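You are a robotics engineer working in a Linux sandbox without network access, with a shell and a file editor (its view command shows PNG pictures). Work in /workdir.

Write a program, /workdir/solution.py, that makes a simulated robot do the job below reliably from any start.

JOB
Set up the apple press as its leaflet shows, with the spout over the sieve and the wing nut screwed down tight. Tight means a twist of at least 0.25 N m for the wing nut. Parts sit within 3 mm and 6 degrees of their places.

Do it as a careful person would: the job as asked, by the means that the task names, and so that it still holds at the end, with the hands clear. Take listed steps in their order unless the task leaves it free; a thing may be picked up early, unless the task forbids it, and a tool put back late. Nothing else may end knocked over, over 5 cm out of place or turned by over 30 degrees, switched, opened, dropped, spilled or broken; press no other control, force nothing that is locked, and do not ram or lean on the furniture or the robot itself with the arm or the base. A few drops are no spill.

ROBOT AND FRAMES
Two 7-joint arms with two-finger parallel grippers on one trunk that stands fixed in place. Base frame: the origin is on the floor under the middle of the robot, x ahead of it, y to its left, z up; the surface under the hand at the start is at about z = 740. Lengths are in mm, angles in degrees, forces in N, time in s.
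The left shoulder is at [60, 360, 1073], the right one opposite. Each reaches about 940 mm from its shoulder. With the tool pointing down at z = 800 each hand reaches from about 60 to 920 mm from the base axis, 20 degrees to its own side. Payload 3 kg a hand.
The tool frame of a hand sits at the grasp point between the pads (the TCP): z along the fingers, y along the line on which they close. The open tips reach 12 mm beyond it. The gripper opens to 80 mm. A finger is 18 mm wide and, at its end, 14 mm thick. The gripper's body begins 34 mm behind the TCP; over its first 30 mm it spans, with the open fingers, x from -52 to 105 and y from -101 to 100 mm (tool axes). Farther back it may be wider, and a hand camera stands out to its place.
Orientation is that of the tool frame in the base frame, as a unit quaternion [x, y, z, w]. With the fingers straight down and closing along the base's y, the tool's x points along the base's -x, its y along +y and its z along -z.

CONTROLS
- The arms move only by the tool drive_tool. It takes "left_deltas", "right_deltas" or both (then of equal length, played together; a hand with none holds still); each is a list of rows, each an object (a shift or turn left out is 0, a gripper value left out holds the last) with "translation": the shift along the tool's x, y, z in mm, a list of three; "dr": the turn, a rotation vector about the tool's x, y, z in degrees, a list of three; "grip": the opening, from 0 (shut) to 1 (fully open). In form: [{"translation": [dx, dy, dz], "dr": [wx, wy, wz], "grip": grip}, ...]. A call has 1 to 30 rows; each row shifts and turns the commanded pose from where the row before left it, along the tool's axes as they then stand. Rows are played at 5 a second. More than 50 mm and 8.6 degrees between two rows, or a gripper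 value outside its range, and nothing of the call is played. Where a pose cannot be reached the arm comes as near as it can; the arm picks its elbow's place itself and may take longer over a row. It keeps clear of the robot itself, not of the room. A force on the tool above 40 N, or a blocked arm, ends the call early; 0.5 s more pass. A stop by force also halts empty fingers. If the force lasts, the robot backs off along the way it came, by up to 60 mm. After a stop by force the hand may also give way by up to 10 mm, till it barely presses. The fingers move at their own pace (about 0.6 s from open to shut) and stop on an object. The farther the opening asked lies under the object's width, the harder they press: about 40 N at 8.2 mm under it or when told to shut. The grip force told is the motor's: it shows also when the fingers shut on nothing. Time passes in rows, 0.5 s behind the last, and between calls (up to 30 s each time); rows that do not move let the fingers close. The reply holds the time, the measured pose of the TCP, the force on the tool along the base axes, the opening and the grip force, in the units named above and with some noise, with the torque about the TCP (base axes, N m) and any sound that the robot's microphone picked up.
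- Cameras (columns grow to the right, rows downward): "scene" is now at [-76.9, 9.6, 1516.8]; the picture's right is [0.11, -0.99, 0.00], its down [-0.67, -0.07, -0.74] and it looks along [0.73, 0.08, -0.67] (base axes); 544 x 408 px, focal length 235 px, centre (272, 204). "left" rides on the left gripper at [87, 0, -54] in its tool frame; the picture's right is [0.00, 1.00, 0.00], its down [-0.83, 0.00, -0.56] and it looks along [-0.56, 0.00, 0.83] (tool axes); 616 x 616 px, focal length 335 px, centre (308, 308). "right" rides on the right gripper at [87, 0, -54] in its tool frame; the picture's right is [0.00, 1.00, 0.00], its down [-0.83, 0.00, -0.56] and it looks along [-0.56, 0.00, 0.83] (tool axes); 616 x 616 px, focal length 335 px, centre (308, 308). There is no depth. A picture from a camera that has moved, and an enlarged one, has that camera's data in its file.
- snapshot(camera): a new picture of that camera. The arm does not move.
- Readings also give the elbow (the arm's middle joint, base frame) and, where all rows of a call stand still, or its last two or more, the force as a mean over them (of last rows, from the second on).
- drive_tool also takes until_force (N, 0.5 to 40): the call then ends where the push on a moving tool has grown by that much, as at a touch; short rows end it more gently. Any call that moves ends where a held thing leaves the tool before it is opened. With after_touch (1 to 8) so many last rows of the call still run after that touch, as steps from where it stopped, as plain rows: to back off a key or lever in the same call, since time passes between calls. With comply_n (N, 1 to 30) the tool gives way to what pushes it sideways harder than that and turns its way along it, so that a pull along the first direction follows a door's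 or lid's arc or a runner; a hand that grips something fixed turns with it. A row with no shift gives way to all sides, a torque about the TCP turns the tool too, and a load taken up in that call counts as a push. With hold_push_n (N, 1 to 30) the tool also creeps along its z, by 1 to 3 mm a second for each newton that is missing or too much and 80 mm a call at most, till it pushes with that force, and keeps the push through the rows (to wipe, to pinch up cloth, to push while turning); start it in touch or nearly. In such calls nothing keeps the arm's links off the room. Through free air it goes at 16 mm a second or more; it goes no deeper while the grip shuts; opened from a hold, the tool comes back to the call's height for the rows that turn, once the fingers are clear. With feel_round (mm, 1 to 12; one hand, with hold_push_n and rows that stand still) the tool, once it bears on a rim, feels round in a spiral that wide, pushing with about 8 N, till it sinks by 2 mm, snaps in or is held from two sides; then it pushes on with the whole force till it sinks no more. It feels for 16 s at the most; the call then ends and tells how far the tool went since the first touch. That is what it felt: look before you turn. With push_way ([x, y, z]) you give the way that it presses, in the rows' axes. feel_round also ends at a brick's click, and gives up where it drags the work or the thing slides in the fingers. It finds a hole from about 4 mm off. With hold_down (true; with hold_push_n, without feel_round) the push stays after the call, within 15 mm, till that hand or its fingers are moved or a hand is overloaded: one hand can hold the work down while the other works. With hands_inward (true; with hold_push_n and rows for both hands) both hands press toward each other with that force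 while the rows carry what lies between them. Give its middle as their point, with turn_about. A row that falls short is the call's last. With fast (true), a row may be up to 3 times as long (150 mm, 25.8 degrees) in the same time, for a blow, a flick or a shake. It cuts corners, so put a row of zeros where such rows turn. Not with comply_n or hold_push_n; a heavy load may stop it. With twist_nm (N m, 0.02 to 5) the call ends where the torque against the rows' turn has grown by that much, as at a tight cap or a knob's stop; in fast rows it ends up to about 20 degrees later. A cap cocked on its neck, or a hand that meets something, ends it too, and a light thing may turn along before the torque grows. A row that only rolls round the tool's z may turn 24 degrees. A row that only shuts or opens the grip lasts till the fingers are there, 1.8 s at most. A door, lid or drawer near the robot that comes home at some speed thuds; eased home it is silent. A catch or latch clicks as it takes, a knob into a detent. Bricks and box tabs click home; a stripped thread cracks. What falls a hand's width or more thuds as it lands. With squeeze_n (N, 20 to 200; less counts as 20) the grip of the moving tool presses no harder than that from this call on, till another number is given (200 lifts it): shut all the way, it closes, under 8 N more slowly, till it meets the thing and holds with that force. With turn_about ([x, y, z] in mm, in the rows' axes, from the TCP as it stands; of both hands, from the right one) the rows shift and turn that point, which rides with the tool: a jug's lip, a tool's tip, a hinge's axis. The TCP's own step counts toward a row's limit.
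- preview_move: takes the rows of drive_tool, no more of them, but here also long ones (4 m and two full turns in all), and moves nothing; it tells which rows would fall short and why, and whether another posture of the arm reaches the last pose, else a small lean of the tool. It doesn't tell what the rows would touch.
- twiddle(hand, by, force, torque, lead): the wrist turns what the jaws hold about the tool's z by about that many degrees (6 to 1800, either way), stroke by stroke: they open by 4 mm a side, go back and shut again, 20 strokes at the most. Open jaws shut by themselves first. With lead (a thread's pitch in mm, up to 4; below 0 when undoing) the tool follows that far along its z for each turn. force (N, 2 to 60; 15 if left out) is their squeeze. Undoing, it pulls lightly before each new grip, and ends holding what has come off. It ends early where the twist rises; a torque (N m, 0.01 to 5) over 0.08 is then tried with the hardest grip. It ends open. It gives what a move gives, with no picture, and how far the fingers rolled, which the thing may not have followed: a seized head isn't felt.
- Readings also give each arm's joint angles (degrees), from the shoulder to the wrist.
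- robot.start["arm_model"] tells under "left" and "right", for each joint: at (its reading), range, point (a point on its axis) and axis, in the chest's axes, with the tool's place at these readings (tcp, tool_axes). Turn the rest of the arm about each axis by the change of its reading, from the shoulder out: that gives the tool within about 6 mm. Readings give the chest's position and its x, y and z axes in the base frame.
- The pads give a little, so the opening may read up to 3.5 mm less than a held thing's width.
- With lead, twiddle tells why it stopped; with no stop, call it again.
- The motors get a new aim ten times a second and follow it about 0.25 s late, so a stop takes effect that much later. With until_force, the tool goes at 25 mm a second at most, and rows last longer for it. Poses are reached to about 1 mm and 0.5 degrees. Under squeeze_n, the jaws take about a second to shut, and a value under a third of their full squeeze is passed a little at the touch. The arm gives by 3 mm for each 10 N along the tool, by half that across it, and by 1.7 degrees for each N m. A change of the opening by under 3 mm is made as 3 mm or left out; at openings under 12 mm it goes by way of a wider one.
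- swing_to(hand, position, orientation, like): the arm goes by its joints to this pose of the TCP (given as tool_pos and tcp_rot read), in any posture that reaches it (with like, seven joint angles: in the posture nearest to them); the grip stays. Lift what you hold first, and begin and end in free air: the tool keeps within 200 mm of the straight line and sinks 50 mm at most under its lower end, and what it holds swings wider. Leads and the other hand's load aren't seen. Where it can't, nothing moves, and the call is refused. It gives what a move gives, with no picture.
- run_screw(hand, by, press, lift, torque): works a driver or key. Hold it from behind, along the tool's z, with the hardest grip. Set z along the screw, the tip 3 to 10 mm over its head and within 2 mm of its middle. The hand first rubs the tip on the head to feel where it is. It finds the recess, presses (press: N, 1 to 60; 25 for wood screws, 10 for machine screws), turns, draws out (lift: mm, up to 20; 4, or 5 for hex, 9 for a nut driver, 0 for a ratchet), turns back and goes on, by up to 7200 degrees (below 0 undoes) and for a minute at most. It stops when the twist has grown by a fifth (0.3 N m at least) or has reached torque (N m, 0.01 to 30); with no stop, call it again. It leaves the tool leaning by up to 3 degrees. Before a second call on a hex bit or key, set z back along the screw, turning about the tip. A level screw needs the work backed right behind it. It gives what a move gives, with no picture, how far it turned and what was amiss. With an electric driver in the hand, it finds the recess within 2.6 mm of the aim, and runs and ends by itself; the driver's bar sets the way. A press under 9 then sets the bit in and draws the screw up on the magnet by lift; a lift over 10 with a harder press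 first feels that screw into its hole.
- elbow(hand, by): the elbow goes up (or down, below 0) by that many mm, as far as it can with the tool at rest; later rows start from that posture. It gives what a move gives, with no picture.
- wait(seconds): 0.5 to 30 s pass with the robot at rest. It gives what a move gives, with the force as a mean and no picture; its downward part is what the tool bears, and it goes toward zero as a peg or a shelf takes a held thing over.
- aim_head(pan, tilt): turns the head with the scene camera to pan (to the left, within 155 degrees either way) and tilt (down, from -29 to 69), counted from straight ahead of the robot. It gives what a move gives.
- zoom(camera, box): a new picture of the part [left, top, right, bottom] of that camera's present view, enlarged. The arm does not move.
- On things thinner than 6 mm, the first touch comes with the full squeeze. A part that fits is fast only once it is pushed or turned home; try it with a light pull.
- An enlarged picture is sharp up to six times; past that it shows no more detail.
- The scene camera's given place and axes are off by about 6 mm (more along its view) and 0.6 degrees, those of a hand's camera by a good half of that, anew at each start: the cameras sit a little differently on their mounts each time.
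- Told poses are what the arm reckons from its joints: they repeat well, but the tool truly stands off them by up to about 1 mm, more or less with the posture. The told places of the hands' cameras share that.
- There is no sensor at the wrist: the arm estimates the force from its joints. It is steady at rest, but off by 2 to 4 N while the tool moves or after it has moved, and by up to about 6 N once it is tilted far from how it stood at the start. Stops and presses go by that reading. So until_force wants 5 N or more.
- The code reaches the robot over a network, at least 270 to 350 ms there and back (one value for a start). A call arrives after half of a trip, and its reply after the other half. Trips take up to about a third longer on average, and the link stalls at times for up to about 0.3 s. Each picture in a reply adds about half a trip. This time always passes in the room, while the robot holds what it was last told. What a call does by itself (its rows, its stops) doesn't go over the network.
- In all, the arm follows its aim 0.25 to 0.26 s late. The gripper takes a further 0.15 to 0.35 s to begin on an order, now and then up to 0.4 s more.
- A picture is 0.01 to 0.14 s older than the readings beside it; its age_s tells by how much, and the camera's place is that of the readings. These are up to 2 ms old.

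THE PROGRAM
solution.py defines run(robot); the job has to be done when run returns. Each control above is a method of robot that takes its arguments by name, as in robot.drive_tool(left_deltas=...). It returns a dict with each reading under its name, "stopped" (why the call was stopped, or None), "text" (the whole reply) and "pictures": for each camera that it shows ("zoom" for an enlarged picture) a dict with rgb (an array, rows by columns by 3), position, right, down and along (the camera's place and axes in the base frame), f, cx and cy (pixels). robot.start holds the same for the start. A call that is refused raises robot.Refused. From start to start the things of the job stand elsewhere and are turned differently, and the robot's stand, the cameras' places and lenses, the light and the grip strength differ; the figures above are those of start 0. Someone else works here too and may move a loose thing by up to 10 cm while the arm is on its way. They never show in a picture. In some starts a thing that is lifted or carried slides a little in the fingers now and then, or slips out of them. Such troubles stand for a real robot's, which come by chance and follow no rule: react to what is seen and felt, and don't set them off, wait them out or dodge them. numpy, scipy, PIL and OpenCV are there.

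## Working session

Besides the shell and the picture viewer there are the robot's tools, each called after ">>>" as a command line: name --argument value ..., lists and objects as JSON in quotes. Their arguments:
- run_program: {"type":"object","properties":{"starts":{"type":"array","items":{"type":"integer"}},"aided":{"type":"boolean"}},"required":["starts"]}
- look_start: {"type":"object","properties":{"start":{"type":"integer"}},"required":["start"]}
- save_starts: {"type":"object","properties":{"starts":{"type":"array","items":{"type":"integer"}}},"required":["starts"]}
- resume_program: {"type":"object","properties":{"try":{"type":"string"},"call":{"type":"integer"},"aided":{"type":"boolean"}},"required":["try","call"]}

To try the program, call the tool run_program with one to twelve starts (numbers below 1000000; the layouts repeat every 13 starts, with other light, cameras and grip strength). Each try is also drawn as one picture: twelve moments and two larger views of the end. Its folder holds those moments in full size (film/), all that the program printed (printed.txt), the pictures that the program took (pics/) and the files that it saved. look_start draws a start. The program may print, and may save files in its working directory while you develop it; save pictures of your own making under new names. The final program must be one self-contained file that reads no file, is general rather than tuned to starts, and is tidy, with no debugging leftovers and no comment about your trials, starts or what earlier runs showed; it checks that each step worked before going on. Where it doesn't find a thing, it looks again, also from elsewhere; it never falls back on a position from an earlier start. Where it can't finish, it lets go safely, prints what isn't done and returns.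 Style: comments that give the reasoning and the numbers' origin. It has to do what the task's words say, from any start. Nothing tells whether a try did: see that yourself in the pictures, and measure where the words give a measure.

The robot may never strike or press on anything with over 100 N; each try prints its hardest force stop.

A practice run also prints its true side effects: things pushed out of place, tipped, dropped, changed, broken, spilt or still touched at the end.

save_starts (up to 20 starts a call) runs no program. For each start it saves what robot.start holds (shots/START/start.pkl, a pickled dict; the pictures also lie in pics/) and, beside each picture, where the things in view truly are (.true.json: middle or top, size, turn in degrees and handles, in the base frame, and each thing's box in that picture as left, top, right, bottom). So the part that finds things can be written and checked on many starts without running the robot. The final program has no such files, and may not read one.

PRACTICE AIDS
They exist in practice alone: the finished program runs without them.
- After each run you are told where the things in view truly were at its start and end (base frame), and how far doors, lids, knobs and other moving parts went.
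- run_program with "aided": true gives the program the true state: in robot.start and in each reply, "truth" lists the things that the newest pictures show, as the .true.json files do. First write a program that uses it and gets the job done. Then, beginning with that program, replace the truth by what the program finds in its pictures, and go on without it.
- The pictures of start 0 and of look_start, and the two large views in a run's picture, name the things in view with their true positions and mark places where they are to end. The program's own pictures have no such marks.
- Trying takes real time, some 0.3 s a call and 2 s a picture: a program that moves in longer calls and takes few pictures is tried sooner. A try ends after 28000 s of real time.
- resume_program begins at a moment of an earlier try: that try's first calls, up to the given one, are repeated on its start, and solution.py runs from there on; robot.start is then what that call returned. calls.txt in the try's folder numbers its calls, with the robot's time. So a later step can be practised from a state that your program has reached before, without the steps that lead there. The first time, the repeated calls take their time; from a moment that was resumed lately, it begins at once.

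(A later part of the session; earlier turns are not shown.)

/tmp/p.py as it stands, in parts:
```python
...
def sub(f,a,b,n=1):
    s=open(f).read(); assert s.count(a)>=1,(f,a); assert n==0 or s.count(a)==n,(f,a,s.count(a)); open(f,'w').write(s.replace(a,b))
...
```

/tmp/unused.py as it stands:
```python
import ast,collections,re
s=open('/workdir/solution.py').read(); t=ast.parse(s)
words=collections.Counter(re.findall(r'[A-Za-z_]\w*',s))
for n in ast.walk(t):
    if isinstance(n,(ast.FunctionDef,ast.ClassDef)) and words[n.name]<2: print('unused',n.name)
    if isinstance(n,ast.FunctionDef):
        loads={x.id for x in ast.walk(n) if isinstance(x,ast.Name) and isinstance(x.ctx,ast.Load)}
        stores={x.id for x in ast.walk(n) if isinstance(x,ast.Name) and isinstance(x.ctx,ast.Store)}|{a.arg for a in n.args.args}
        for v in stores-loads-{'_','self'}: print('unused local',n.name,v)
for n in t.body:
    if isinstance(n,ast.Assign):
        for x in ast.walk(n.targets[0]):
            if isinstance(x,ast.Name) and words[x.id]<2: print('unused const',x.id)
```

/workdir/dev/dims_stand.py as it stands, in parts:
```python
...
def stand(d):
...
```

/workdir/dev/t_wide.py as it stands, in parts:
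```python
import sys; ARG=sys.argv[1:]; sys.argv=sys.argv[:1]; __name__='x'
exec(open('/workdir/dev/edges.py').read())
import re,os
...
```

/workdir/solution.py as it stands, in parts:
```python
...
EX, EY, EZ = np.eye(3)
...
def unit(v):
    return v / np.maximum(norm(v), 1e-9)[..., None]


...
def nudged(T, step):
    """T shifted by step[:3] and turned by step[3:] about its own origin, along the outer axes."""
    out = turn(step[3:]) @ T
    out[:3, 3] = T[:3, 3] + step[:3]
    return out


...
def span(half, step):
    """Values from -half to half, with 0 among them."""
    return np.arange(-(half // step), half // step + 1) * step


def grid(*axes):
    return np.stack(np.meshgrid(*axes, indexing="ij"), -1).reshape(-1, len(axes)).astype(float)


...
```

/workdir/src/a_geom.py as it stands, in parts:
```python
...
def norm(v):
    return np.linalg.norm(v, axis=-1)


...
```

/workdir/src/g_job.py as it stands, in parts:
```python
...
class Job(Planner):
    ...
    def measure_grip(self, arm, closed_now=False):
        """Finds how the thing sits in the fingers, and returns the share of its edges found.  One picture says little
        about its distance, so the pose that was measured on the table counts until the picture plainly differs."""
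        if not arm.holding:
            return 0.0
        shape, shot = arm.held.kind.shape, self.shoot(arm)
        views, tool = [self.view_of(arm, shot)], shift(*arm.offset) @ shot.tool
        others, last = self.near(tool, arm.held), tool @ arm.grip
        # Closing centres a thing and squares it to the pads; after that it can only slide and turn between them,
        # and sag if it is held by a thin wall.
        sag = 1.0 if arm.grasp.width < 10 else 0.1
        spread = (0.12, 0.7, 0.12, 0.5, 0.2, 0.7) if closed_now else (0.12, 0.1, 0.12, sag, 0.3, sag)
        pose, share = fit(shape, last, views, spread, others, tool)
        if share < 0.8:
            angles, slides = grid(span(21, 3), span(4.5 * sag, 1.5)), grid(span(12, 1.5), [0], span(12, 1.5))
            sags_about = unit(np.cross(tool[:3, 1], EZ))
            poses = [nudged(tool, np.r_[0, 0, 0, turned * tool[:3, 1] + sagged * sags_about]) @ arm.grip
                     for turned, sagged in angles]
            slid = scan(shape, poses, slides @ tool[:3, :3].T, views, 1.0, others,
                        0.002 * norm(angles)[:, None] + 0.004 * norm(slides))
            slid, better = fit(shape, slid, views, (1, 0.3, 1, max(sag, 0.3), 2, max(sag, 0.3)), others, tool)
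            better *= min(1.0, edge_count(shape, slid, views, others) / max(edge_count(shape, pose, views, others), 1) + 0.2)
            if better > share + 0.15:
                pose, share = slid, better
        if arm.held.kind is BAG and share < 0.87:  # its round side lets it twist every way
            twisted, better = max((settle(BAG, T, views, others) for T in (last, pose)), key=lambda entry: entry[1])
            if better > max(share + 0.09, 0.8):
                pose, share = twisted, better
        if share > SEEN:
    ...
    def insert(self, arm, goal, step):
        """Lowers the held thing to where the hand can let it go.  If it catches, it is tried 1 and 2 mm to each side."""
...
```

```bash
cd /workdir/src; python3 - <<'E'
import sys; sys.path.insert(0,'/workdir/dev')
from p import *
sub('g_job.py','''        # and sag if it is held by a thin wall.
''','''        # and sag and swivel if it is held by a thin wall.
''')
sub('g_job.py','''            angles, slides = grid(span(21, 3), span(4.5 * sag, 1.5)), grid(span(12, 1.5), [0], span(12, 1.5))
            sags_about = unit(np.cross(tool[:3, 1], EZ))
            poses = [nudged(tool, np.r_[0, 0, 0, turned * tool[:3, 1] + sagged * sags_about]) @ arm.grip
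                     for turned, sagged in angles]
''','''            angles = grid(span(21, 3), span(4.5 * sag, 1.5), span(9 * sag, 4.5))
            axes = np.array([tool[:3, 1], unit(np.cross(tool[:3, 1], EZ)), EZ])
            poses = [nudged(tool, np.r_[0, 0, 0, rotvec]) @ arm.grip for rotvec in angles @ axes]
            slides = grid(span(12, 1.5), [0], span(12, 1.5))
''')
sub('g_job.py','''(1, 0.3, 1, max(sag, 0.3), 2, max(sag, 0.3))''','''(1, 0.3, 1, max(2 * sag, 0.3), 2, max(2 * sag, 0.3))''')
E
cd /workdir; python3 dev/build.py; python3 /tmp/unused.py 2>&1 | tail; awk 'length>130' solution.py; grep -n -i -E "truth|debug|trial|start [0-9]|run [0-9]|open\(|pickle|TODO" solution.py; wc -l solution.py
```

```text
unused run
2309 solution.py
```

>>> run_program --starts '[1000,1001,1002,1003,1004,1005,1006,1007,1008,1009,1010,1011]' --aided false

```text
start 1000: the program ran to its end; ended at 1275 s after 523 calls; force stops 0; side effects: none; picture: runs/061_start1000/film.png
truly, at the start (base frame, mm): press stand middle [641.0, -29.0, 873.0], turned 95.0 degrees; juice beaker middle [517.0, 218.0, 765.0], turned 31.0 degrees; juice sieve middle [756.0, 348.0, 753.0], turned -83.0 degrees; drip pan middle [798.0, 210.0, 751.0], turned 91.0 degrees; slatted cage middle [756.0, -214.0, 780.0], turned -4.0 degrees; apple pulp bag middle [632.0, 215.0, 776.0], turned 75.0 degrees; half-moon board middle [663.0, -442.0, 756.0], turned -162.0 degrees; apple pulp bag middle [817.0, 465.0, 776.0], turned -146.0 degrees; half-moon board middle [868.0, -362.0, 756.0], turned 79.0 degrees; pressing block middle [639.0, -235.0, 750.0], turned 99.0 degrees; pressing block middle [468.0, -21.0, 750.0], turned 103.0 degrees; pressing block middle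 [517.0, -187.0, 750.0], turned 111.0 degrees; pressing block middle [580.0, -288.0, 750.0], turned -80.0 degrees; pressure plate middle [461.0, -477.0, 750.0], turned -121.0 degrees; wing nut middle [619.0, 411.0, 755.0], turned -160.0 degrees
truly, at the end (base frame, mm): press stand middle [641.0, -29.0, 873.0], turned 94.0 degrees; juice beaker middle [714.0, -23.0, 783.0], turned 109.0 degrees; juice sieve middle [713.0, -23.0, 803.0], turned 129.0 degrees; drip pan middle [622.0, -31.0, 831.0], turned 95.0 degrees; slatted cage middle [610.0, -31.0, 863.0], turned 168.0 degrees; apple pulp bag middle [583.0, -34.0, 859.0], turned 95.0 degrees; half-moon board middle [639.0, -30.0, 911.0], turned -85.0 degrees; apple pulp bag middle [638.0, -30.0, 859.0], turned -85.0 degrees; half-moon board middle [584.0, -35.0, 911.0], turned 95.0 degrees; pressing block middle [613.0, -55.0, 937.0], turned -175.0 degrees; pressing block middle [633.0, -30.0, 957.0], turned 95.0 degrees; pressing block middle [587.0, -33.0, 957.0], turned -86.0 degrees; pressing block middle [609.0, -9.0, 937.0], turned -175.0 degrees; pressure plate middle [611.0, -32.0, 977.0], turned -41.0 degrees; wing nut middle [611.0, -32.0, 1007.0], turned -100.0 degrees
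Looking again: a sieve does not seem to be in its place.
The press is set up and the nut is tight.

start 1001: the program ran to its end; ended at 1586 s after 583 calls; force stops 0; side effects: none; picture: runs/061_start1001/film.png
truly, at the start (base frame, mm): press stand middle [657.0, 26.0, 873.0], turned -89.0 degrees; juice beaker middle [592.0, 168.0, 765.0], turned -175.0 degrees; juice sieve middle [576.0, 280.0, 753.0], turned -87.0 degrees; drip pan middle [747.0, 256.0, 751.0], turned 79.0 degrees; slatted cage middle [761.0, -158.0, 780.0], turned -16.0 degrees; apple pulp bag middle [638.0, 512.0, 776.0], turned -144.0 degrees; half-moon board middle [703.0, -326.0, 756.0], turned -89.0 degrees; apple pulp bag middle [833.0, 456.0, 776.0], turned -78.0 degrees; half-moon board middle [901.0, -286.0, 756.0], turned 115.0 degrees; pressing block middle [506.0, -29.0, 750.0], turned 89.0 degrees; pressing block middle [853.0, -28.0, 750.0], turned -32.0 degrees; pressing block middle [581.0, -236.0, 750.0], turned -11.0 degrees; pressing block middle [921.0, -165.0, 750.0], turned 107.0 degrees; pressure plate middle [615.0, -358.0, 750.0], turned 101.0 degrees; wing nut middle [520.0, 455.0, 755.0], turned 87.0 degrees
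truly, at the end (base frame, mm): press stand middle [657.0, 26.0, 873.0], turned -89.0 degrees; juice beaker middle [584.0, 24.0, 783.0], turned 156.0 degrees; juice sieve middle [583.0, 25.0, 803.0], turned -70.0 degrees; drip pan middle [676.0, 27.0, 831.0], turned -89.0 degrees; slatted cage middle [687.0, 27.0, 863.0], turned -54.0 degrees; apple pulp bag middle [660.0, 27.0, 859.0], turned 90.0 degrees; half-moon board middle [659.0, 26.0, 911.0], turned 91.0 degrees; apple pulp bag middle [714.0, 29.0, 859.0], turned -88.0 degrees; half-moon board middle [714.0, 28.0, 911.0], turned -89.0 degrees; pressing block middle [687.0, 50.0, 937.0], turned 2.0 degrees; pressing block middle [710.0, 27.0, 957.0], turned 90.0 degrees; pressing block middle [688.0, 4.0, 937.0], turned -179.0 degrees; pressing block middle [665.0, 26.0, 957.0], turned 92.0 degrees; pressure plate middle [687.0, 27.0, 977.0], turned 133.0 degrees; wing nut middle [687.0, 27.0, 1007.0], turned 122.0 degrees
Looking again: a drip pan slipped out of the fingers.
The press is set up and the nut is tight.

start 1002: the program ran to its end; ended at 1443 s after 579 calls; force stops 0; side effects: none; picture: runs/061_start1002/film.png
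truly, at the start (base frame, mm): press stand middle [580.0, 90.0, 873.0], turned -96.0 degrees; juice beaker middle [794.0, 202.0, 765.0], turned -84.0 degrees; juice sieve middle [496.0, 487.0, 753.0], turned 29.0 degrees; drip pan middle [645.0, 324.0, 751.0], turned -91.0 degrees; slatted cage middle [839.0, -210.0, 780.0], turned -39.0 degrees; apple pulp bag middle [623.0, 565.0, 776.0], turned -42.0 degrees; half-moon board middle [593.0, -390.0, 756.0], turned -63.0 degrees; apple pulp bag middle [803.0, 570.0, 776.0], turned -120.0 degrees; half-moon board middle [797.0, 91.0, 756.0], turned -14.0 degrees; pressing block middle [494.0, -323.0, 750.0], turned -95.0 degrees; pressing block middle [534.0, -109.0, 750.0], turned -27.0 degrees; pressing block middle [604.0, -188.0, 750.0], turned 92.0 degrees; pressing block middle [689.0, -96.0, 750.0], turned 50.0 degrees; pressure plate middle [485.0, -204.0, 750.0], turned 6.0 degrees; wing nut middle [475.0, 273.0, 755.0], turned -128.0 degrees
truly, at the end (base frame, mm): press stand middle [580.0, 90.0, 873.0], turned -96.0 degrees; juice beaker middle [507.0, 98.0, 783.0], turned -76.0 degrees; juice sieve middle [507.0, 98.0, 803.0], turned -4.0 degrees; drip pan middle [599.0, 87.0, 831.0], turned -96.0 degrees; slatted cage middle [611.0, 87.0, 863.0], turned -24.0 degrees; apple pulp bag middle [582.0, 90.0, 859.0], turned 85.0 degrees; half-moon board middle [583.0, 90.0, 911.0], turned 84.0 degrees; apple pulp bag middle [637.0, 84.0, 859.0], turned -96.0 degrees; half-moon board middle [638.0, 84.0, 911.0], turned -96.0 degrees; pressing block middle [588.0, 91.0, 957.0], turned -96.0 degrees; pressing block middle [613.0, 109.0, 937.0], turned 173.0 degrees; pressing block middle [608.0, 63.0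, 937.0], turned 173.0 degrees; pressing block middle [634.0, 83.0, 957.0], turned 83.0 degrees; pressure plate middle [611.0, 87.0, 977.0], turned 44.0 degrees; wing nut middle [610.0, 87.0, 1007.0], turned 180.0 degrees
Looking again: a sieve slipped out of the fingers.
Looking again: the fingers did not close on a block as they should.
The press is set up and the nut is tight.

start 1003: the program ran to its end; ended at 1021 s after 417 calls; force stops 0; side effects: none; picture: runs/061_start1003/film.png
truly, at the start (base frame, mm): press stand middle [594.0, 8.0, 873.0], turned -92.0 degrees; juice beaker middle [496.0, 167.0, 765.0], turned -99.0 degrees; juice sieve middle [536.0, 293.0, 753.0], turned -80.0 degrees; drip pan middle [678.0, 229.0, 751.0], turned -91.0 degrees; slatted cage middle [747.0, -192.0, 780.0], turned -64.0 degrees; apple pulp bag middle [674.0, 384.0, 776.0], turned -72.0 degrees; half-moon board middle [746.0, -500.0, 756.0], turned 62.0 degrees; apple pulp bag middle [823.0, 362.0, 776.0], turned -76.0 degrees; half-moon board middle [681.0, -344.0, 756.0], turned -164.0 degrees; pressing block middle [552.0, -148.0, 750.0], turned 180.0 degrees; pressing block middle [510.0, -394.0, 750.0], turned -27.0 degrees; pressing block middle [522.0, -237.0, 750.0], turned 51.0 degrees; pressing block middle [553.0, -316.0, 750.0], turned 6.0 degrees; pressure plate middle [556.0, -523.0, 750.0], turned 84.0 degrees; wing nut middle [513.0, 447.0, 755.0], turned 115.0 degrees
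truly, at the end (base frame, mm): press stand middle [594.0, 8.0, 873.0], turned -92.0 degrees; juice beaker middle [521.0, 10.0, 783.0], turned -131.0 degrees; juice sieve middle [522.0, 11.0, 803.0], turned 174.0 degrees; drip pan middle [613.0, 7.0, 831.0], turned -92.0 degrees; slatted cage middle [624.0, 7.0, 863.0], turned -56.0 degrees; apple pulp bag middle [596.0, 9.0, 859.0], turned 88.0 degrees; half-moon board middle [596.0, 8.0, 911.0], turned 89.0 degrees; apple pulp bag middle [652.0, 5.0, 859.0], turned -91.0 degrees; half-moon board middle [652.0, 7.0, 911.0], turned -91.0 degrees; pressing block middle [601.0, 8.0, 957.0], turned -90.0 degrees; pressing block middle [647.0, 7.0, 957.0], turned 90.0 degrees; pressing block middle [624.0, -15.0, 937.0], turned 0.0 degrees; pressing block middle [625.0, 30.0, 937.0], turned 179.0 degrees; pressure plate middle [624.0, 8.0, 977.0], turned 129.0 degrees; wing nut middle [624.0, 7.0, 1007.0], turned 79.0 degrees
The press is set up and the nut is tight.

start 1004: the program ran to its end; ended at 1143 s after 452 calls; force stops 0; side effects: none; picture: runs/061_start1004/film.png
truly, at the start (base frame, mm): press stand middle [625.0, 120.0, 873.0], turned 90.0 degrees; juice beaker middle [536.0, 307.0, 765.0], turned 79.0 degrees; juice sieve middle [540.0, 445.0, 753.0], turned -80.0 degrees; drip pan middle [698.0, 354.0, 751.0], turned -97.0 degrees; slatted cage middle [783.0, -52.0, 780.0], turned -93.0 degrees; apple pulp bag middle [736.0, 544.0, 776.0], turned -94.0 degrees; half-moon board middle [659.0, -282.0, 756.0], turned 3.0 degrees; apple pulp bag middle [923.0, 422.0, 776.0], turned -98.0 degrees; half-moon board middle [836.0, 156.0, 756.0], turned 29.0 degrees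; pressing block middle [684.0, -194.0, 750.0], turned 54.0 degrees; pressing block middle [674.0, -86.0, 750.0], turned -113.0 degrees; pressing block middle [853.0, -183.0, 750.0], turned -44.0 degrees; pressing block middle [758.0, -363.0, 750.0], turned 8.0 degrees; pressure plate middle [577.0, -182.0, 750.0], turned -132.0 degrees; wing nut middle [646.0, 560.0, 755.0], turned 150.0 degrees
truly, at the end (base frame, mm): press stand middle [625.0, 120.0, 873.0], turned 90.0 degrees; juice beaker middle [698.0, 120.0, 783.0], turned 109.0 degrees; juice sieve middle [698.0, 120.0, 803.0], turned -64.0 degrees; drip pan middle [607.0, 120.0, 831.0], turned 90.0 degrees; slatted cage middle [595.0, 120.0, 863.0], turned -36.0 degrees; apple pulp bag middle [623.0, 119.0, 859.0], turned -91.0 degrees; half-moon board middle [623.0, 119.0, 911.0], turned -89.0 degrees; apple pulp bag middle [568.0, 120.0, 859.0], turned 91.0 degrees; half-moon board middle [567.0, 119.0, 911.0], turned 91.0 degrees; pressing block middle [595.0, 96.0, 937.0], turned -179.0 degrees; pressing block middle [620.0, 120.0, 957.0], turned -89.0 degrees; pressing block middle [594.0, 143.0, 937.0], turned 0.0 degrees; pressing block middle [572.0, 119.0, 957.0], turned 90.0 degrees; pressure plate middle [595.0, 119.0, 977.0], turned -103.0 degrees; wing nut middle [595.0, 120.0, 1007.0], turned 104.0 degrees
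The press is set up and the nut is tight.

start 1005: the program ran to its end; ended at 1412 s after 555 calls; force stops 0; side effects: none; picture: runs/061_start1005/film.png
truly, at the start (base frame, mm): press stand middle [655.0, 90.0, 873.0], turned -90.0 degrees; juice beaker middle [564.0, 260.0, 765.0], turned 38.0 degrees; juice sieve middle [564.0, 358.0, 753.0], turned 175.0 degrees; drip pan middle [723.0, 329.0, 751.0], turned -94.0 degrees; slatted cage middle [742.0, -99.0, 780.0], turned -96.0 degrees; apple pulp bag middle [682.0, 553.0, 776.0], turned -127.0 degrees; half-moon board middle [703.0, -240.0, 756.0], turned 134.0 degrees; apple pulp bag middle [896.0, 482.0, 776.0], turned -177.0 degrees; half-moon board middle [828.0, -296.0, 756.0], turned -77.0 degrees; pressing block middle [577.0, -49.0, 750.0], turned -8.0 degrees; pressing block middle [815.0, 38.0, 750.0], turned -83.0 degrees; pressing block middle [565.0, -158.0, 750.0], turned -51.0 degrees; pressing block middle [555.0, -341.0, 750.0], turned 125.0 degrees; pressure plate middle [706.0, -352.0, 750.0], turned -90.0 degrees; wing nut middle [563.0, 514.0, 755.0], turned -130.0 degrees
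truly, at the end (base frame, mm): press stand middle [655.0, 90.0, 873.0], turned -90.0 degrees; juice beaker middle [582.0, 90.0, 783.0], turned 54.0 degrees; juice sieve middle [582.0, 91.0, 803.0], turned 176.0 degrees; drip pan middle [674.0, 90.0, 831.0], turned -90.0 degrees; slatted cage middle [686.0, 89.0, 863.0], turned 143.0 degrees; apple pulp bag middle [659.0, 89.0, 859.0], turned 90.0 degrees; half-moon board middle [658.0, 89.0, 911.0], turned 90.0 degrees; apple pulp bag middle [713.0, 90.0, 859.0], turned -90.0 degrees; half-moon board middle [713.0, 90.0, 911.0], turned -90.0 degrees; pressing block middle [709.0, 90.0, 957.0], turned 90.0 degrees; pressing block middle [662.0, 89.0, 957.0], turned -90.0 degrees; pressing block middle [685.0, 65.0, 937.0], turned -180.0 degrees; pressing block middle [686.0, 112.0, 937.0], turned 0.0 degrees; pressure plate middle [685.0, 89.0, 977.0], turned -45.0 degrees; wing nut middle [685.0, 90.0, 1007.0], turned -109.0 degrees
Looking again: a pulp bag slipped out of the fingers.
The press is set up and the nut is tight.

start 1006: the program ran to its end; ended at 1132 s after 449 calls; force stops 0; side effects: none; picture: runs/061_start1006/film.png
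truly, at the start (base frame, mm): press stand middle [648.0, 49.0, 873.0], turned -105.0 degrees; juice beaker middle [560.0, 249.0, 765.0], turned -120.0 degrees; juice sieve middle [596.0, 530.0, 753.0], turned -169.0 degrees; drip pan middle [752.0, 266.0, 751.0], turned -90.0 degrees; slatted cage middle [879.0, -17.0, 780.0], turned 169.0 degrees; apple pulp bag middle [575.0, 361.0, 776.0], turned -117.0 degrees; half-moon board middle [903.0, -246.0, 756.0], turned -54.0 degrees; apple pulp bag middle [738.0, 452.0, 776.0], turned -29.0 degrees; half-moon board middle [751.0, -228.0, 756.0], turned 83.0 degrees; pressing block middle [652.0, -145.0, 750.0], turned -23.0 degrees; pressing block middle [624.0, -291.0, 750.0], turned 16.0 degrees; pressing block middle [543.0, -160.0, 750.0], turned 20.0 degrees; pressing block middle [833.0, -385.0, 750.0], turned -114.0 degrees; pressure plate middle [611.0, -405.0, 750.0], turned -39.0 degrees; wing nut middle [880.0, 437.0, 755.0], turned 64.0 degrees
truly, at the end (base frame, mm): press stand middle [648.0, 49.0, 873.0], turned -105.0 degrees; juice beaker middle [578.0, 68.0, 783.0], turned -120.0 degrees; juice sieve middle [579.0, 68.0, 803.0], turned 161.0 degrees; drip pan middle [665.0, 44.0, 831.0], turned -105.0 degrees; slatted cage middle [678.0, 41.0, 863.0], turned 111.0 degrees; apple pulp bag middle [652.0, 48.0, 859.0], turned 75.0 degrees; half-moon board middle [705.0, 34.0, 911.0], turned -105.0 degrees; apple pulp bag middle [704.0, 34.0, 859.0], turned -105.0 degrees; half-moon board middle [651.0, 48.0, 911.0], turned 75.0 degrees; pressing block middle [655.0, 47.0, 957.0], turned -105.0 degrees; pressing block middle [684.0, 62.0, 937.0], turned 165.0 degrees; pressing block middle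 [672.0, 18.0, 937.0], turned 165.0 degrees; pressing block middle [700.0, 35.0, 957.0], turned -105.0 degrees; pressure plate middle [677.0, 40.0, 977.0], turned -9.0 degrees; wing nut middle [677.0, 41.0, 1007.0], turned -83.0 degrees
The press is set up and the nut is tight.

start 1007: the program ran to its end; ended at 1268 s after 519 calls; force stops 0; side effects: none; picture: runs/061_start1007/film.png
truly, at the start (base frame, mm): press stand middle [595.0, 104.0, 873.0], turned -88.0 degrees; juice beaker middle [516.0, 264.0, 765.0], turned -101.0 degrees; juice sieve middle [827.0, 326.0, 753.0], turned 124.0 degrees; drip pan middle [666.0, 341.0, 751.0], turned -99.0 degrees; slatted cage middle [740.0, -86.0, 780.0], turned -166.0 degrees; apple pulp bag middle [717.0, 511.0, 776.0], turned 134.0 degrees; half-moon board middle [637.0, -245.0, 756.0], turned -95.0 degrees; apple pulp bag middle [958.0, 343.0, 776.0], turned 2.0 degrees; half-moon board middle [696.0, -429.0, 756.0], turned -147.0 degrees; pressing block middle [790.0, 81.0, 750.0], turned -24.0 degrees; pressing block middle [533.0, -253.0, 750.0], turned -166.0 degrees; pressing block middle [620.0, -111.0, 750.0], turned -69.0 degrees; pressing block middle [759.0, -255.0, 750.0], turned 169.0 degrees; pressure plate middle [513.0, -346.0, 750.0], turned 137.0 degrees; wing nut middle [526.0, 383.0, 755.0], turned -83.0 degrees
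truly, at the end (base frame, mm): press stand middle [595.0, 104.0, 873.0], turned -88.0 degrees; juice beaker middle [522.0, 102.0, 783.0], turned -130.0 degrees; juice sieve middle [522.0, 102.0, 803.0], turned 111.0 degrees; drip pan middle [613.0, 106.0, 831.0], turned -88.0 degrees; slatted cage middle [625.0, 105.0, 863.0], turned 91.0 degrees; apple pulp bag middle [598.0, 104.0, 859.0], turned 91.0 degrees; half-moon board middle [596.0, 104.0, 911.0], turned 92.0 degrees; apple pulp bag middle [653.0, 107.0, 859.0], turned -88.0 degrees; half-moon board middle [653.0, 105.0, 911.0], turned -88.0 degrees; pressing block middle [602.0, 105.0, 957.0], turned -88.0 degrees; pressing block middle [625.0, 127.0, 937.0], turned 2.0 degrees; pressing block middle [648.0, 106.0, 957.0], turned -88.0 degrees; pressing block middle [626.0, 82.0, 937.0], turned -179.0 degrees; pressure plate middle [626.0, 105.0, 977.0], turned -164.0 degrees; wing nut middle [625.0, 105.0, 1007.0], turned -63.0 degrees
Looking again: a pressure plate slipped out of the fingers.
The press is set up and the nut is tight.

start 1008: the program ran to its end; ended at 1301 s after 529 calls; force stops 0; side effects: none; picture: runs/061_start1008/film.png
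truly, at the start (base frame, mm): press stand middle [606.0, 54.0, 873.0], turned -91.0 degrees; juice beaker middle [515.0, 220.0, 765.0], turned -60.0 degrees; juice sieve middle [542.0, 338.0, 753.0], turned 28.0 degrees; drip pan middle [696.0, 268.0, 751.0], turned 164.0 degrees; slatted cage middle [757.0, -142.0, 780.0], turned -26.0 degrees; apple pulp bag middle [600.0, 532.0, 776.0], turned 110.0 degrees; half-moon board middle [596.0, -216.0, 756.0], turned 82.0 degrees; apple pulp bag middle [805.0, 498.0, 776.0], turned 78.0 degrees; half-moon board middle [735.0, -295.0, 756.0], turned -1.0 degrees; pressing block middle [823.0, 34.0, 750.0], turned 6.0 degrees; pressing block middle [507.0, -129.0, 750.0], turned 1.0 degrees; pressing block middle [510.0, -231.0, 750.0], turned 69.0 degrees; pressing block middle [612.0, -451.0, 750.0], turned 123.0 degrees; pressure plate middle [488.0, -348.0, 750.0], turned 0.0 degrees; wing nut middle [460.0, 396.0, 755.0], turned 96.0 degrees
truly, at the end (base frame, mm): press stand middle [606.0, 54.0, 873.0], turned -91.0 degrees; juice beaker middle [533.0, 55.0, 783.0], turned -91.0 degrees; juice sieve middle [534.0, 56.0, 803.0], turned -93.0 degrees; drip pan middle [624.0, 54.0, 831.0], turned -91.0 degrees; slatted cage middle [636.0, 54.0, 863.0], turned 0.0 degrees; apple pulp bag middle [664.0, 54.0, 859.0], turned -91.0 degrees; half-moon board middle [609.0, 53.0, 911.0], turned 89.0 degrees; apple pulp bag middle [608.0, 55.0, 859.0], turned 89.0 degrees; half-moon board middle [664.0, 53.0, 911.0], turned -91.0 degrees; pressing block middle [613.0, 53.0, 957.0], turned -91.0 degrees; pressing block middle [636.0, 30.0, 937.0], turned 179.0 degrees; pressing block middle [637.0, 77.0, 937.0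], turned 179.0 degrees; pressing block middle [658.0, 53.0, 957.0], turned 89.0 degrees; pressure plate middle [635.0, 53.0, 977.0], turned 104.0 degrees; wing nut middle [636.0, 53.0, 1007.0], turned 90.0 degrees
Looking again: the fingers did not close on a block as they should.
The press is set up and the nut is tight.

start 1009: the program ran to its end; ended at 1055 s after 430 calls; force stops 0; side effects: none; picture: runs/061_start1009/film.png
truly, at the start (base frame, mm): press stand middle [619.0, 42.0, 873.0], turned -91.0 degrees; juice beaker middle [621.0, 210.0, 765.0], turned -100.0 degrees; juice sieve middle [530.0, 240.0, 753.0], turned 0.0 degrees; drip pan middle [836.0, 259.0, 751.0], turned 78.0 degrees; slatted cage middle [850.0, -63.0, 780.0], turned -73.0 degrees; apple pulp bag middle [674.0, 330.0, 776.0], turned -108.0 degrees; half-moon board middle [687.0, -252.0, 756.0], turned -94.0 degrees; apple pulp bag middle [871.0, 443.0, 776.0], turned 109.0 degrees; half-moon board middle [877.0, -289.0, 756.0], turned 126.0 degrees; pressing block middle [571.0, -105.0, 750.0], turned -90.0 degrees; pressing block middle [593.0, -480.0, 750.0], turned 63.0 degrees; pressing block middle [591.0, -365.0, 750.0], turned 81.0 degrees; pressing block middle [547.0, -223.0, 750.0], turned 78.0 degrees; pressure plate middle [733.0, -458.0, 750.0], turned -62.0 degrees; wing nut middle [581.0, 505.0, 755.0], turned -2.0 degrees
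truly, at the end (base frame, mm): press stand middle [619.0, 42.0, 873.0], turned -91.0 degrees; juice beaker middle [545.0, 44.0, 783.0], turned -87.0 degrees; juice sieve middle [545.0, 43.0, 803.0], turned -32.0 degrees; drip pan middle [638.0, 41.0, 831.0], turned -91.0 degrees; slatted cage middle [650.0, 41.0, 863.0], turned -145.0 degrees; apple pulp bag middle [621.0, 42.0, 859.0], turned 88.0 degrees; half-moon board middle [622.0, 43.0, 911.0], turned 88.0 degrees; apple pulp bag middle [676.0, 41.0, 859.0], turned -91.0 degrees; half-moon board middle [676.0, 39.0, 911.0], turned -92.0 degrees; pressing block middle [649.0, 18.0, 937.0], turned 178.0 degrees; pressing block middle [672.0, 39.0, 957.0], turned 87.0 degrees; pressing block middle [627.0, 42.0, 957.0], turned 87.0 degrees; pressing block middle [650.0, 64.0, 937.0], turned 178.0 degrees; pressure plate middle [649.0, 40.0, 977.0], turned -34.0 degrees; wing nut middle [649.0, 41.0, 1007.0], turned -98.0 degrees
The press is set up and the nut is tight.

start 1010: the program ran to its end; ended at 1148 s after 459 calls; force stops 0; side effects: none; picture: runs/061_start1010/film.png
truly, at the start (base frame, mm): press stand middle [594.0, 63.0, 873.0], turned -96.0 degrees; juice beaker middle [555.0, 371.0, 765.0], turned -180.0 degrees; juice sieve middle [481.0, 217.0, 753.0], turned 142.0 degrees; drip pan middle [694.0, 269.0, 751.0], turned -91.0 degrees; slatted cage middle [755.0, -123.0, 780.0], turned 84.0 degrees; apple pulp bag middle [637.0, 501.0, 776.0], turned 148.0 degrees; half-moon board middle [639.0, -340.0, 756.0], turned -87.0 degrees; apple pulp bag middle [769.0, 432.0, 776.0], turned 112.0 degrees; half-moon board middle [842.0, -260.0, 756.0], turned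 34.0 degrees; pressing block middle [613.0, -239.0, 750.0], turned 153.0 degrees; pressing block middle [720.0, -459.0, 750.0], turned -155.0 degrees; pressing block middle [635.0, -110.0, 750.0], turned -84.0 degrees; pressing block middle [527.0, -148.0, 750.0], turned 156.0 degrees; pressure plate middle [554.0, -343.0, 750.0], turned -93.0 degrees; wing nut middle [530.0, 495.0, 755.0], turned -84.0 degrees
truly, at the end (base frame, mm): press stand middle [594.0, 63.0, 873.0], turned -96.0 degrees; juice beaker middle [522.0, 71.0, 783.0], turned 174.0 degrees; juice sieve middle [521.0, 71.0, 803.0], turned 106.0 degrees; drip pan middle [612.0, 61.0, 831.0], turned -96.0 degrees; slatted cage middle [624.0, 60.0, 863.0], turned 102.0 degrees; apple pulp bag middle [596.0, 63.0, 859.0], turned 82.0 degrees; half-moon board middle [598.0, 63.0, 911.0], turned 83.0 degrees; apple pulp bag middle [650.0, 57.0, 859.0], turned -96.0 degrees; half-moon board middle [652.0, 58.0, 911.0], turned -96.0 degrees; pressing block middle [629.0, 83.0, 937.0], turned -7.0 degrees; pressing block middle [648.0, 57.0, 957.0], turned -96.0 degrees; pressing block middle [602.0, 63.0, 957.0], turned -96.0 degrees; pressing block middle [623.0, 37.0, 937.0], turned -6.0 degrees; pressure plate middle [625.0, 60.0, 977.0], turned -54.0 degrees; wing nut middle [624.0, 60.0, 1007.0], turned -118.0 degrees
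The press is set up and the nut is tight.

start 1011: the program ran to its end; ended at 1046 s after 429 calls; force stops 0; side effects: none; picture: runs/061_start1011/film.png
truly, at the start (base frame, mm): press stand middle [577.0, 53.0, 873.0], turned -86.0 degrees; juice beaker middle [505.0, 498.0, 765.0], turned 88.0 degrees; juice sieve middle [542.0, 291.0, 753.0], turned -93.0 degrees; drip pan middle [785.0, 258.0, 751.0], turned -94.0 degrees; slatted cage middle [791.0, -159.0, 780.0], turned 42.0 degrees; apple pulp bag middle [619.0, 197.0, 776.0], turned -177.0 degrees; half-moon board middle [671.0, -472.0, 756.0], turned -176.0 degrees; apple pulp bag middle [754.0, 432.0, 776.0], turned 110.0 degrees; half-moon board middle [775.0, -357.0, 756.0], turned 101.0 degrees; pressing block middle [493.0, -146.0, 750.0], turned -85.0 degrees; pressing block middle [454.0, -254.0, 750.0], turned -81.0 degrees; pressing block middle [587.0, -175.0, 750.0], turned 134.0 degrees; pressing block middle [609.0, -285.0, 750.0], turned 115.0 degrees; pressure plate middle [511.0, -379.0, 750.0], turned 161.0 degrees; wing nut middle [583.0, 456.0, 755.0], turned 90.0 degrees
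truly, at the end (base frame, mm): press stand middle [577.0, 53.0, 873.0], turned -86.0 degrees; juice beaker middle [504.0, 48.0, 783.0], turned -43.0 degrees; juice sieve middle [504.0, 48.0, 803.0], turned -75.0 degrees; drip pan middle [596.0, 54.0, 831.0], turned -86.0 degrees; slatted cage middle [608.0, 54.0, 863.0], turned 40.0 degrees; apple pulp bag middle [635.0, 57.0, 859.0], turned -86.0 degrees; half-moon board middle [634.0, 57.0, 911.0], turned -86.0 degrees; apple pulp bag middle [579.0, 53.0, 859.0], turned 94.0 degrees; half-moon board middle [580.0, 53.0, 911.0], turned 94.0 degrees; pressing block middle [606.0, 79.0, 937.0], turned 2.0 degrees; pressing block middle [629.0, 57.0, 957.0], turned -88.0 degrees; pressing block middle [608.0, 32.0, 937.0], turned 3.0 degrees; pressing block middle [583.0, 55.0, 957.0], turned 92.0 degrees; pressure plate middle [606.0, 55.0, 977.0], turned -137.0 degrees; wing nut middle [607.0, 55.0, 1007.0], turned -97.0 degrees
The press is set up and the nut is tight.
```

```bash
cd /workdir; ls runs/061_start1000; cat runs/061_start1000/printed.txt; cat > dev/endchk.py <<'E'
# end poses as reported: stand(x,y,yaw); then kind x y z yaw
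import numpy as np,sys,re
PL={'k':[(0,-102.8,783)],'s':[(0,-102.8,803)],'p':[(0,-11.5,831)],'c':[(0,0,863)],'g':[(0,27.4,859),(0,-27.4,859)],'d':[(0,27.4,911),(0,-27.4,911)],'b':[(0,23,957),(0,-23,957),(23,0,937),(-23,0,937)],'l':[(0,0,977)],'n':[(0,0,1007)]}
for line in open(sys.argv[1]):
    name,rest=line.split(':'); items=rest.split(';'); sx,sy,syaw=map(float,items[0].split())
    P=[(i.split()[0],*map(float,i.split()[1:])) for i in items[1:]]
    a=np.radians(syaw); R=np.array([[np.cos(a),-np.sin(a)],[np.sin(a),np.cos(a)]])
    ax=(np.array([sx,sy])+R@(0,30)+np.array([p[1:3] for p in P if p[0]=='n'][0]))/2; out={}
    for k,x,y,z,yaw in P:
        p=np.r_[(np.array([x,y])-ax)@R,z]; e=np.linalg.norm(np.array(PL[k])-p,axis=1); j=e.argmin()
        out[k+str(j)]=(e[j],(yaw-syaw+45)%90-45 if k in 'gdb' else (yaw-syaw+180)%360-180 if k=='p' else 0)
    w=sorted(out,key=lambda k:-out[k][0])[:3]; y=max(out,key=lambda k:abs(out[k][1]))
    print(name,len(out),'parts; worst mm',*[f'{k} {out[k][0]:.1f}' for k in w],'| worst deg',y,out[y][1])
E
cat > /tmp/e61.txt <<'E'
1000:641 -29 94.5;k 714 -23 783 0;s 713 -23 803 0;p 622 -31 831 95;c 610 -31 863 0;g 583 -34 859 95;d 639 -30 911 -85;g 638 -30 859 -85;d 584 -35 911 95;b 613 -55 937 -175;b 633 -30 957 95;b 587 -33 957 -86;b 609 -9 937 -175;l 611 -32 977 0;n 611 -32 1007 0
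1001:657 26 -89;k 584 24 783 0;s 583 25 803 0;p 676 27 831 -89;c 687 27 863 0;g 660 27 859 90;d 659 26 911 91;g 714 29 859 -88;d 714 28 911 -89;b 687 50 937 2;b 710 27 957 90;b 688 4 937 -179;b 665 26 957 92;l 687 27 977 0;n 687 27 1007 0
1002:580 90 -96;k 507 98 783 0;s 507 98 803 0;p 599 87 831 -96;c 611 87 863 0;g 582 90 859 85;d 583 90 911 84;g 637 84 859 -96;d 638 84 911 -96;b 588 91 957 -96;b 613 109 937 173;b 608 63 937 173;b 634 83 957 83;l 611 87 977 0;n 610 87 1007 0
1003:594 8 -92;k 521 10 783 0;s 522 11 803 0;p 613 7 831 -92;c 624 7 863 0;g 596 9 859 88;d 596 8 911 89;g 652 5 859 -91;d 652 7 911 -91;b 601 8 957 -90;b 647 7 957 90;b 624 -15 937 0;b 625 30 937 179;l 624 8 977 0;n 624 7 1007 0
1004:625 120 90;k 698 120 783 0;s 698 120 803 0;p 607 120 831 90;c 595 120 863 0;g 623 119 859 -91;d 623 119 911 -89;g 568 120 859 91;d 567 119 911 91;b 595 96 937 -179;b 620 120 957 -89;b 594 143 937 0;b 572 119 957 90;l 595 119 977 0;n 595 120 1007 0
1005:655 90 -90;k 582 90 783 0;s 582 91 803 0;p 674 90 831 -90;c 686 89 863 0;g 659 89 859 90;d 658 89 911 90;g 713 90 859 -90;d 713 90 911 -90;b 709 90 957 90;b 662 89 957 -90;b 685 65 937 -180;b 686 112 937 0;l 685 89 977 0;n 685 90 1007 0
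1006:648 49 -105;k 578 68 783 0;s 579 68 803 0;p 665 44 831 -105;c 678 41 863 0;g 652 48 859 75;d 705 34 911 -105;g 704 34 859 -105;d 651 48 911 75;b 655 47 957 -105;b 684 62 937 165;b 672 18 937 165;b 700 35 957 -105;l 677 40 977 0;n 677 41 1007 0
1007:595 104 -88;k 522 102 783 0;s 522 102 803 0;p 613 106 831 -88;c 625 105 863 0;g 598 104 859 91;d 596 104 911 92;g 653 107 859 -88;d 653 105 911 -88;b 602 105 957 -88;b 625 127 937 2;b 648 106 957 -88;b 626 82 937 -179;l 626 105 977 0;n 625 105 1007 0
1008:606 54 -91;k 533 55 783 0;s 534 56 803 0;p 624 54 831 -91;c 636 54 863 0;g 664 54 859 -91;d 609 53 911 89;g 608 55 859 89;d 664 53 911 -91;b 613 53 957 -91;b 636 30 937 179;b 637 77 937 179;b 658 53 957 89;l 635 53 977 0;n 636 53 1007 0
1009:619 42 -91;k 545 44 783 0;s 545 43 803 0;p 638 41 831 -91;c 650 41 863 0;g 621 42 859 88;d 622 43 911 88;g 676 41 859 -91;d 676 39 911 -92;b 649 18 937 178;b 672 39 957 87;b 627 42 957 87;b 650 64 937 178;l 649 40 977 0;n 649 41 1007 0
1010:594 63 -96;k 522 71 783 0;s 521 71 803 0;p 612 61 831 -96;c 624 60 863 0;g 596 63 859 82;d 598 63 911 83;g 650 57 859 -96;d 652 58 911 -96;b 629 83 937 -7;b 648 57 957 -96;b 602 63 957 -96;b 623 37 937 -6;l 625 60 977 0;n 624 60 1007 0
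1011:577 53 -86;k 504 48 783 0;s 504 48 803 0;p 596 54 831 -86;c 608 54 863 0;g 635 57 859 -86;d 634 57 911 -86;g 579 53 859 94;d 580 53 911 94;b 606 79 937 2;b 629 57 957 -88;b 608 32 937 3;b 583 55 957 92;l 606 55 977 0;n 607 55 1007 0
E
python3 dev/endchk.py /tmp/e61.txt
```

```text
calls.txt
film
film.png
pics
printed.txt
solution.py
Looking again: a sieve does not seem to be in its place.
The press is set up and the nut is tight.
1000 14 parts; worst mm c0 1.2 b0 1.2 d0 1.2 | worst deg p0 0.5
1001 14 parts; worst mm g0 1.8 s0 1.2 b1 1.1 | worst deg g1 -1.0
1002 14 parts; worst mm b0 1.9 b1 1.9 p0 1.2 | worst deg g1 1.0
1003 14 parts; worst mm b2 1.3 g1 1.2 g0 1.2 | worst deg b1 2.0
1004 14 parts; worst mm b1 2.0 d0 1.2 g1 1.2 | worst deg g1 -1.0
1005 14 parts; worst mm b2 2.0 g1 1.7 b3 1.4 | worst deg k0 0
1006 14 parts; worst mm b3 1.7 d0 1.5 g1 1.5 | worst deg k0 0
1007 14 parts; worst mm d1 1.6 p0 1.5 b3 1.3 | worst deg g1 -1.0
1008 14 parts; worst mm g1 1.4 g0 1.4 s0 1.2 | worst deg k0 0
1009 14 parts; worst mm b0 1.8 d0 1.8 k0 1.6 | worst deg b0 -2.0
1010 14 parts; worst mm b3 2.7 b2 1.5 d1 1.3 | worst deg g1 -2.0
1011 14 parts; worst mm b1 1.9 c0 1.5 b3 1.2 | worst deg b3 -2.0
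```

View /workdir/runs/061_start1000/film.png

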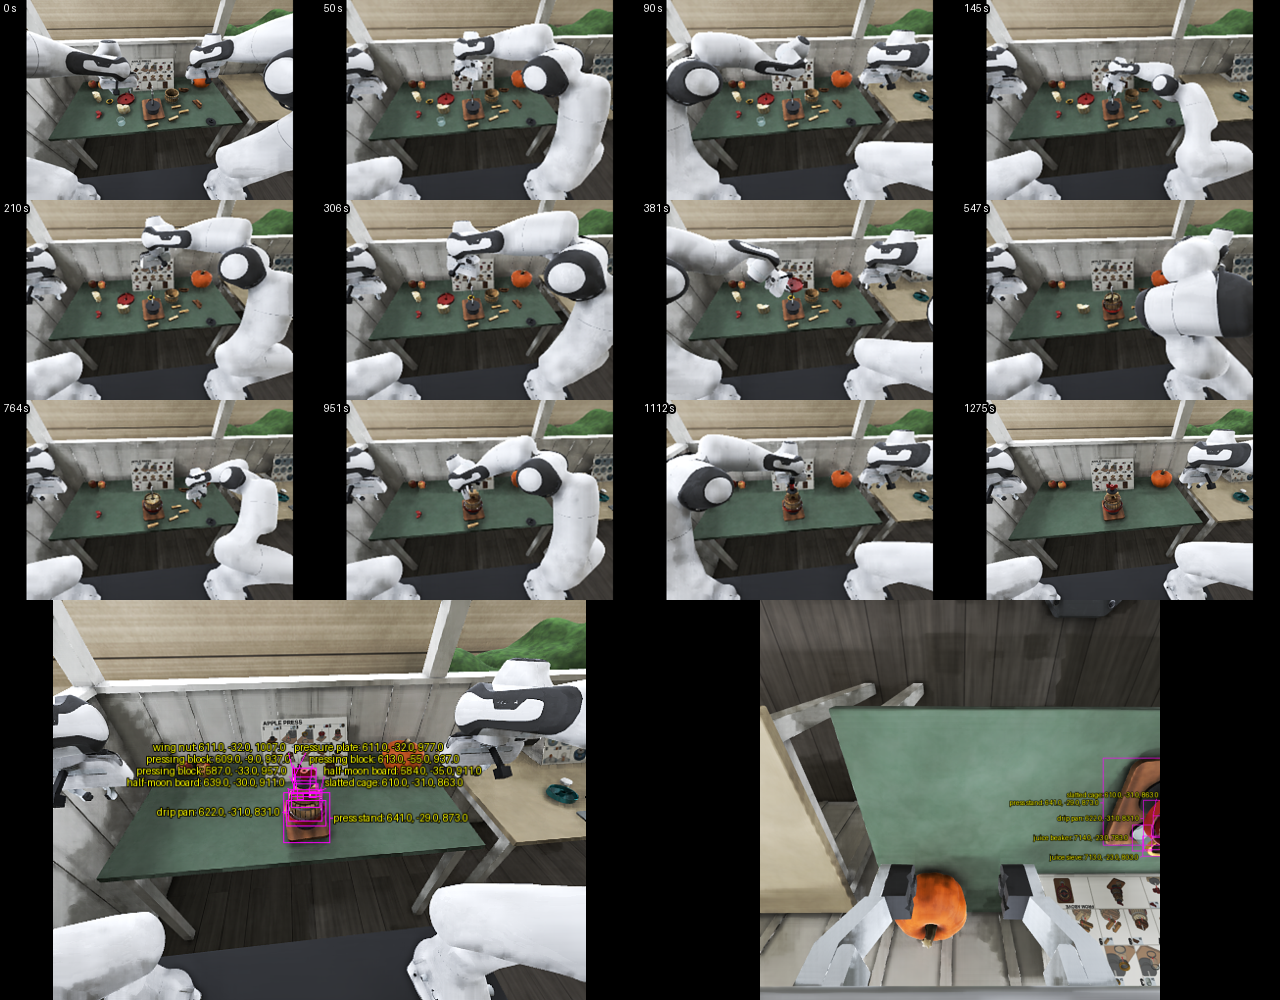

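```bash
cd /workdir; tail -12 runs/061_start1000/calls.txt | cut -c1-300; echo; for r in runs/061_*; do echo $r $(grep -c . $r/calls.txt); done | head -3; ls runs/061_start1002/pics | head -5; ls runs/061_start1002/pics | wc -l
```

```text
512 1258.8 s drive_tool
513 1260.0 s drive_tool
514 1261.2 s drive_tool
515 1262.4 s drive_tool
516 1263.6 s drive_tool
517 1264.8 s drive_tool
518 1266.0 s drive_tool
519 1267.2 s drive_tool
520 1268.3 s drive_tool
521 1268.6 s snapshot
522 1273.4 s drive_tool
523 1275.0 s drive_tool

runs/061_start1000 523
runs/061_start1001 583
runs/061_start1002 579
000_left.json
000_left.png
000_right.json
000_right.png
000_scene.json
340
```

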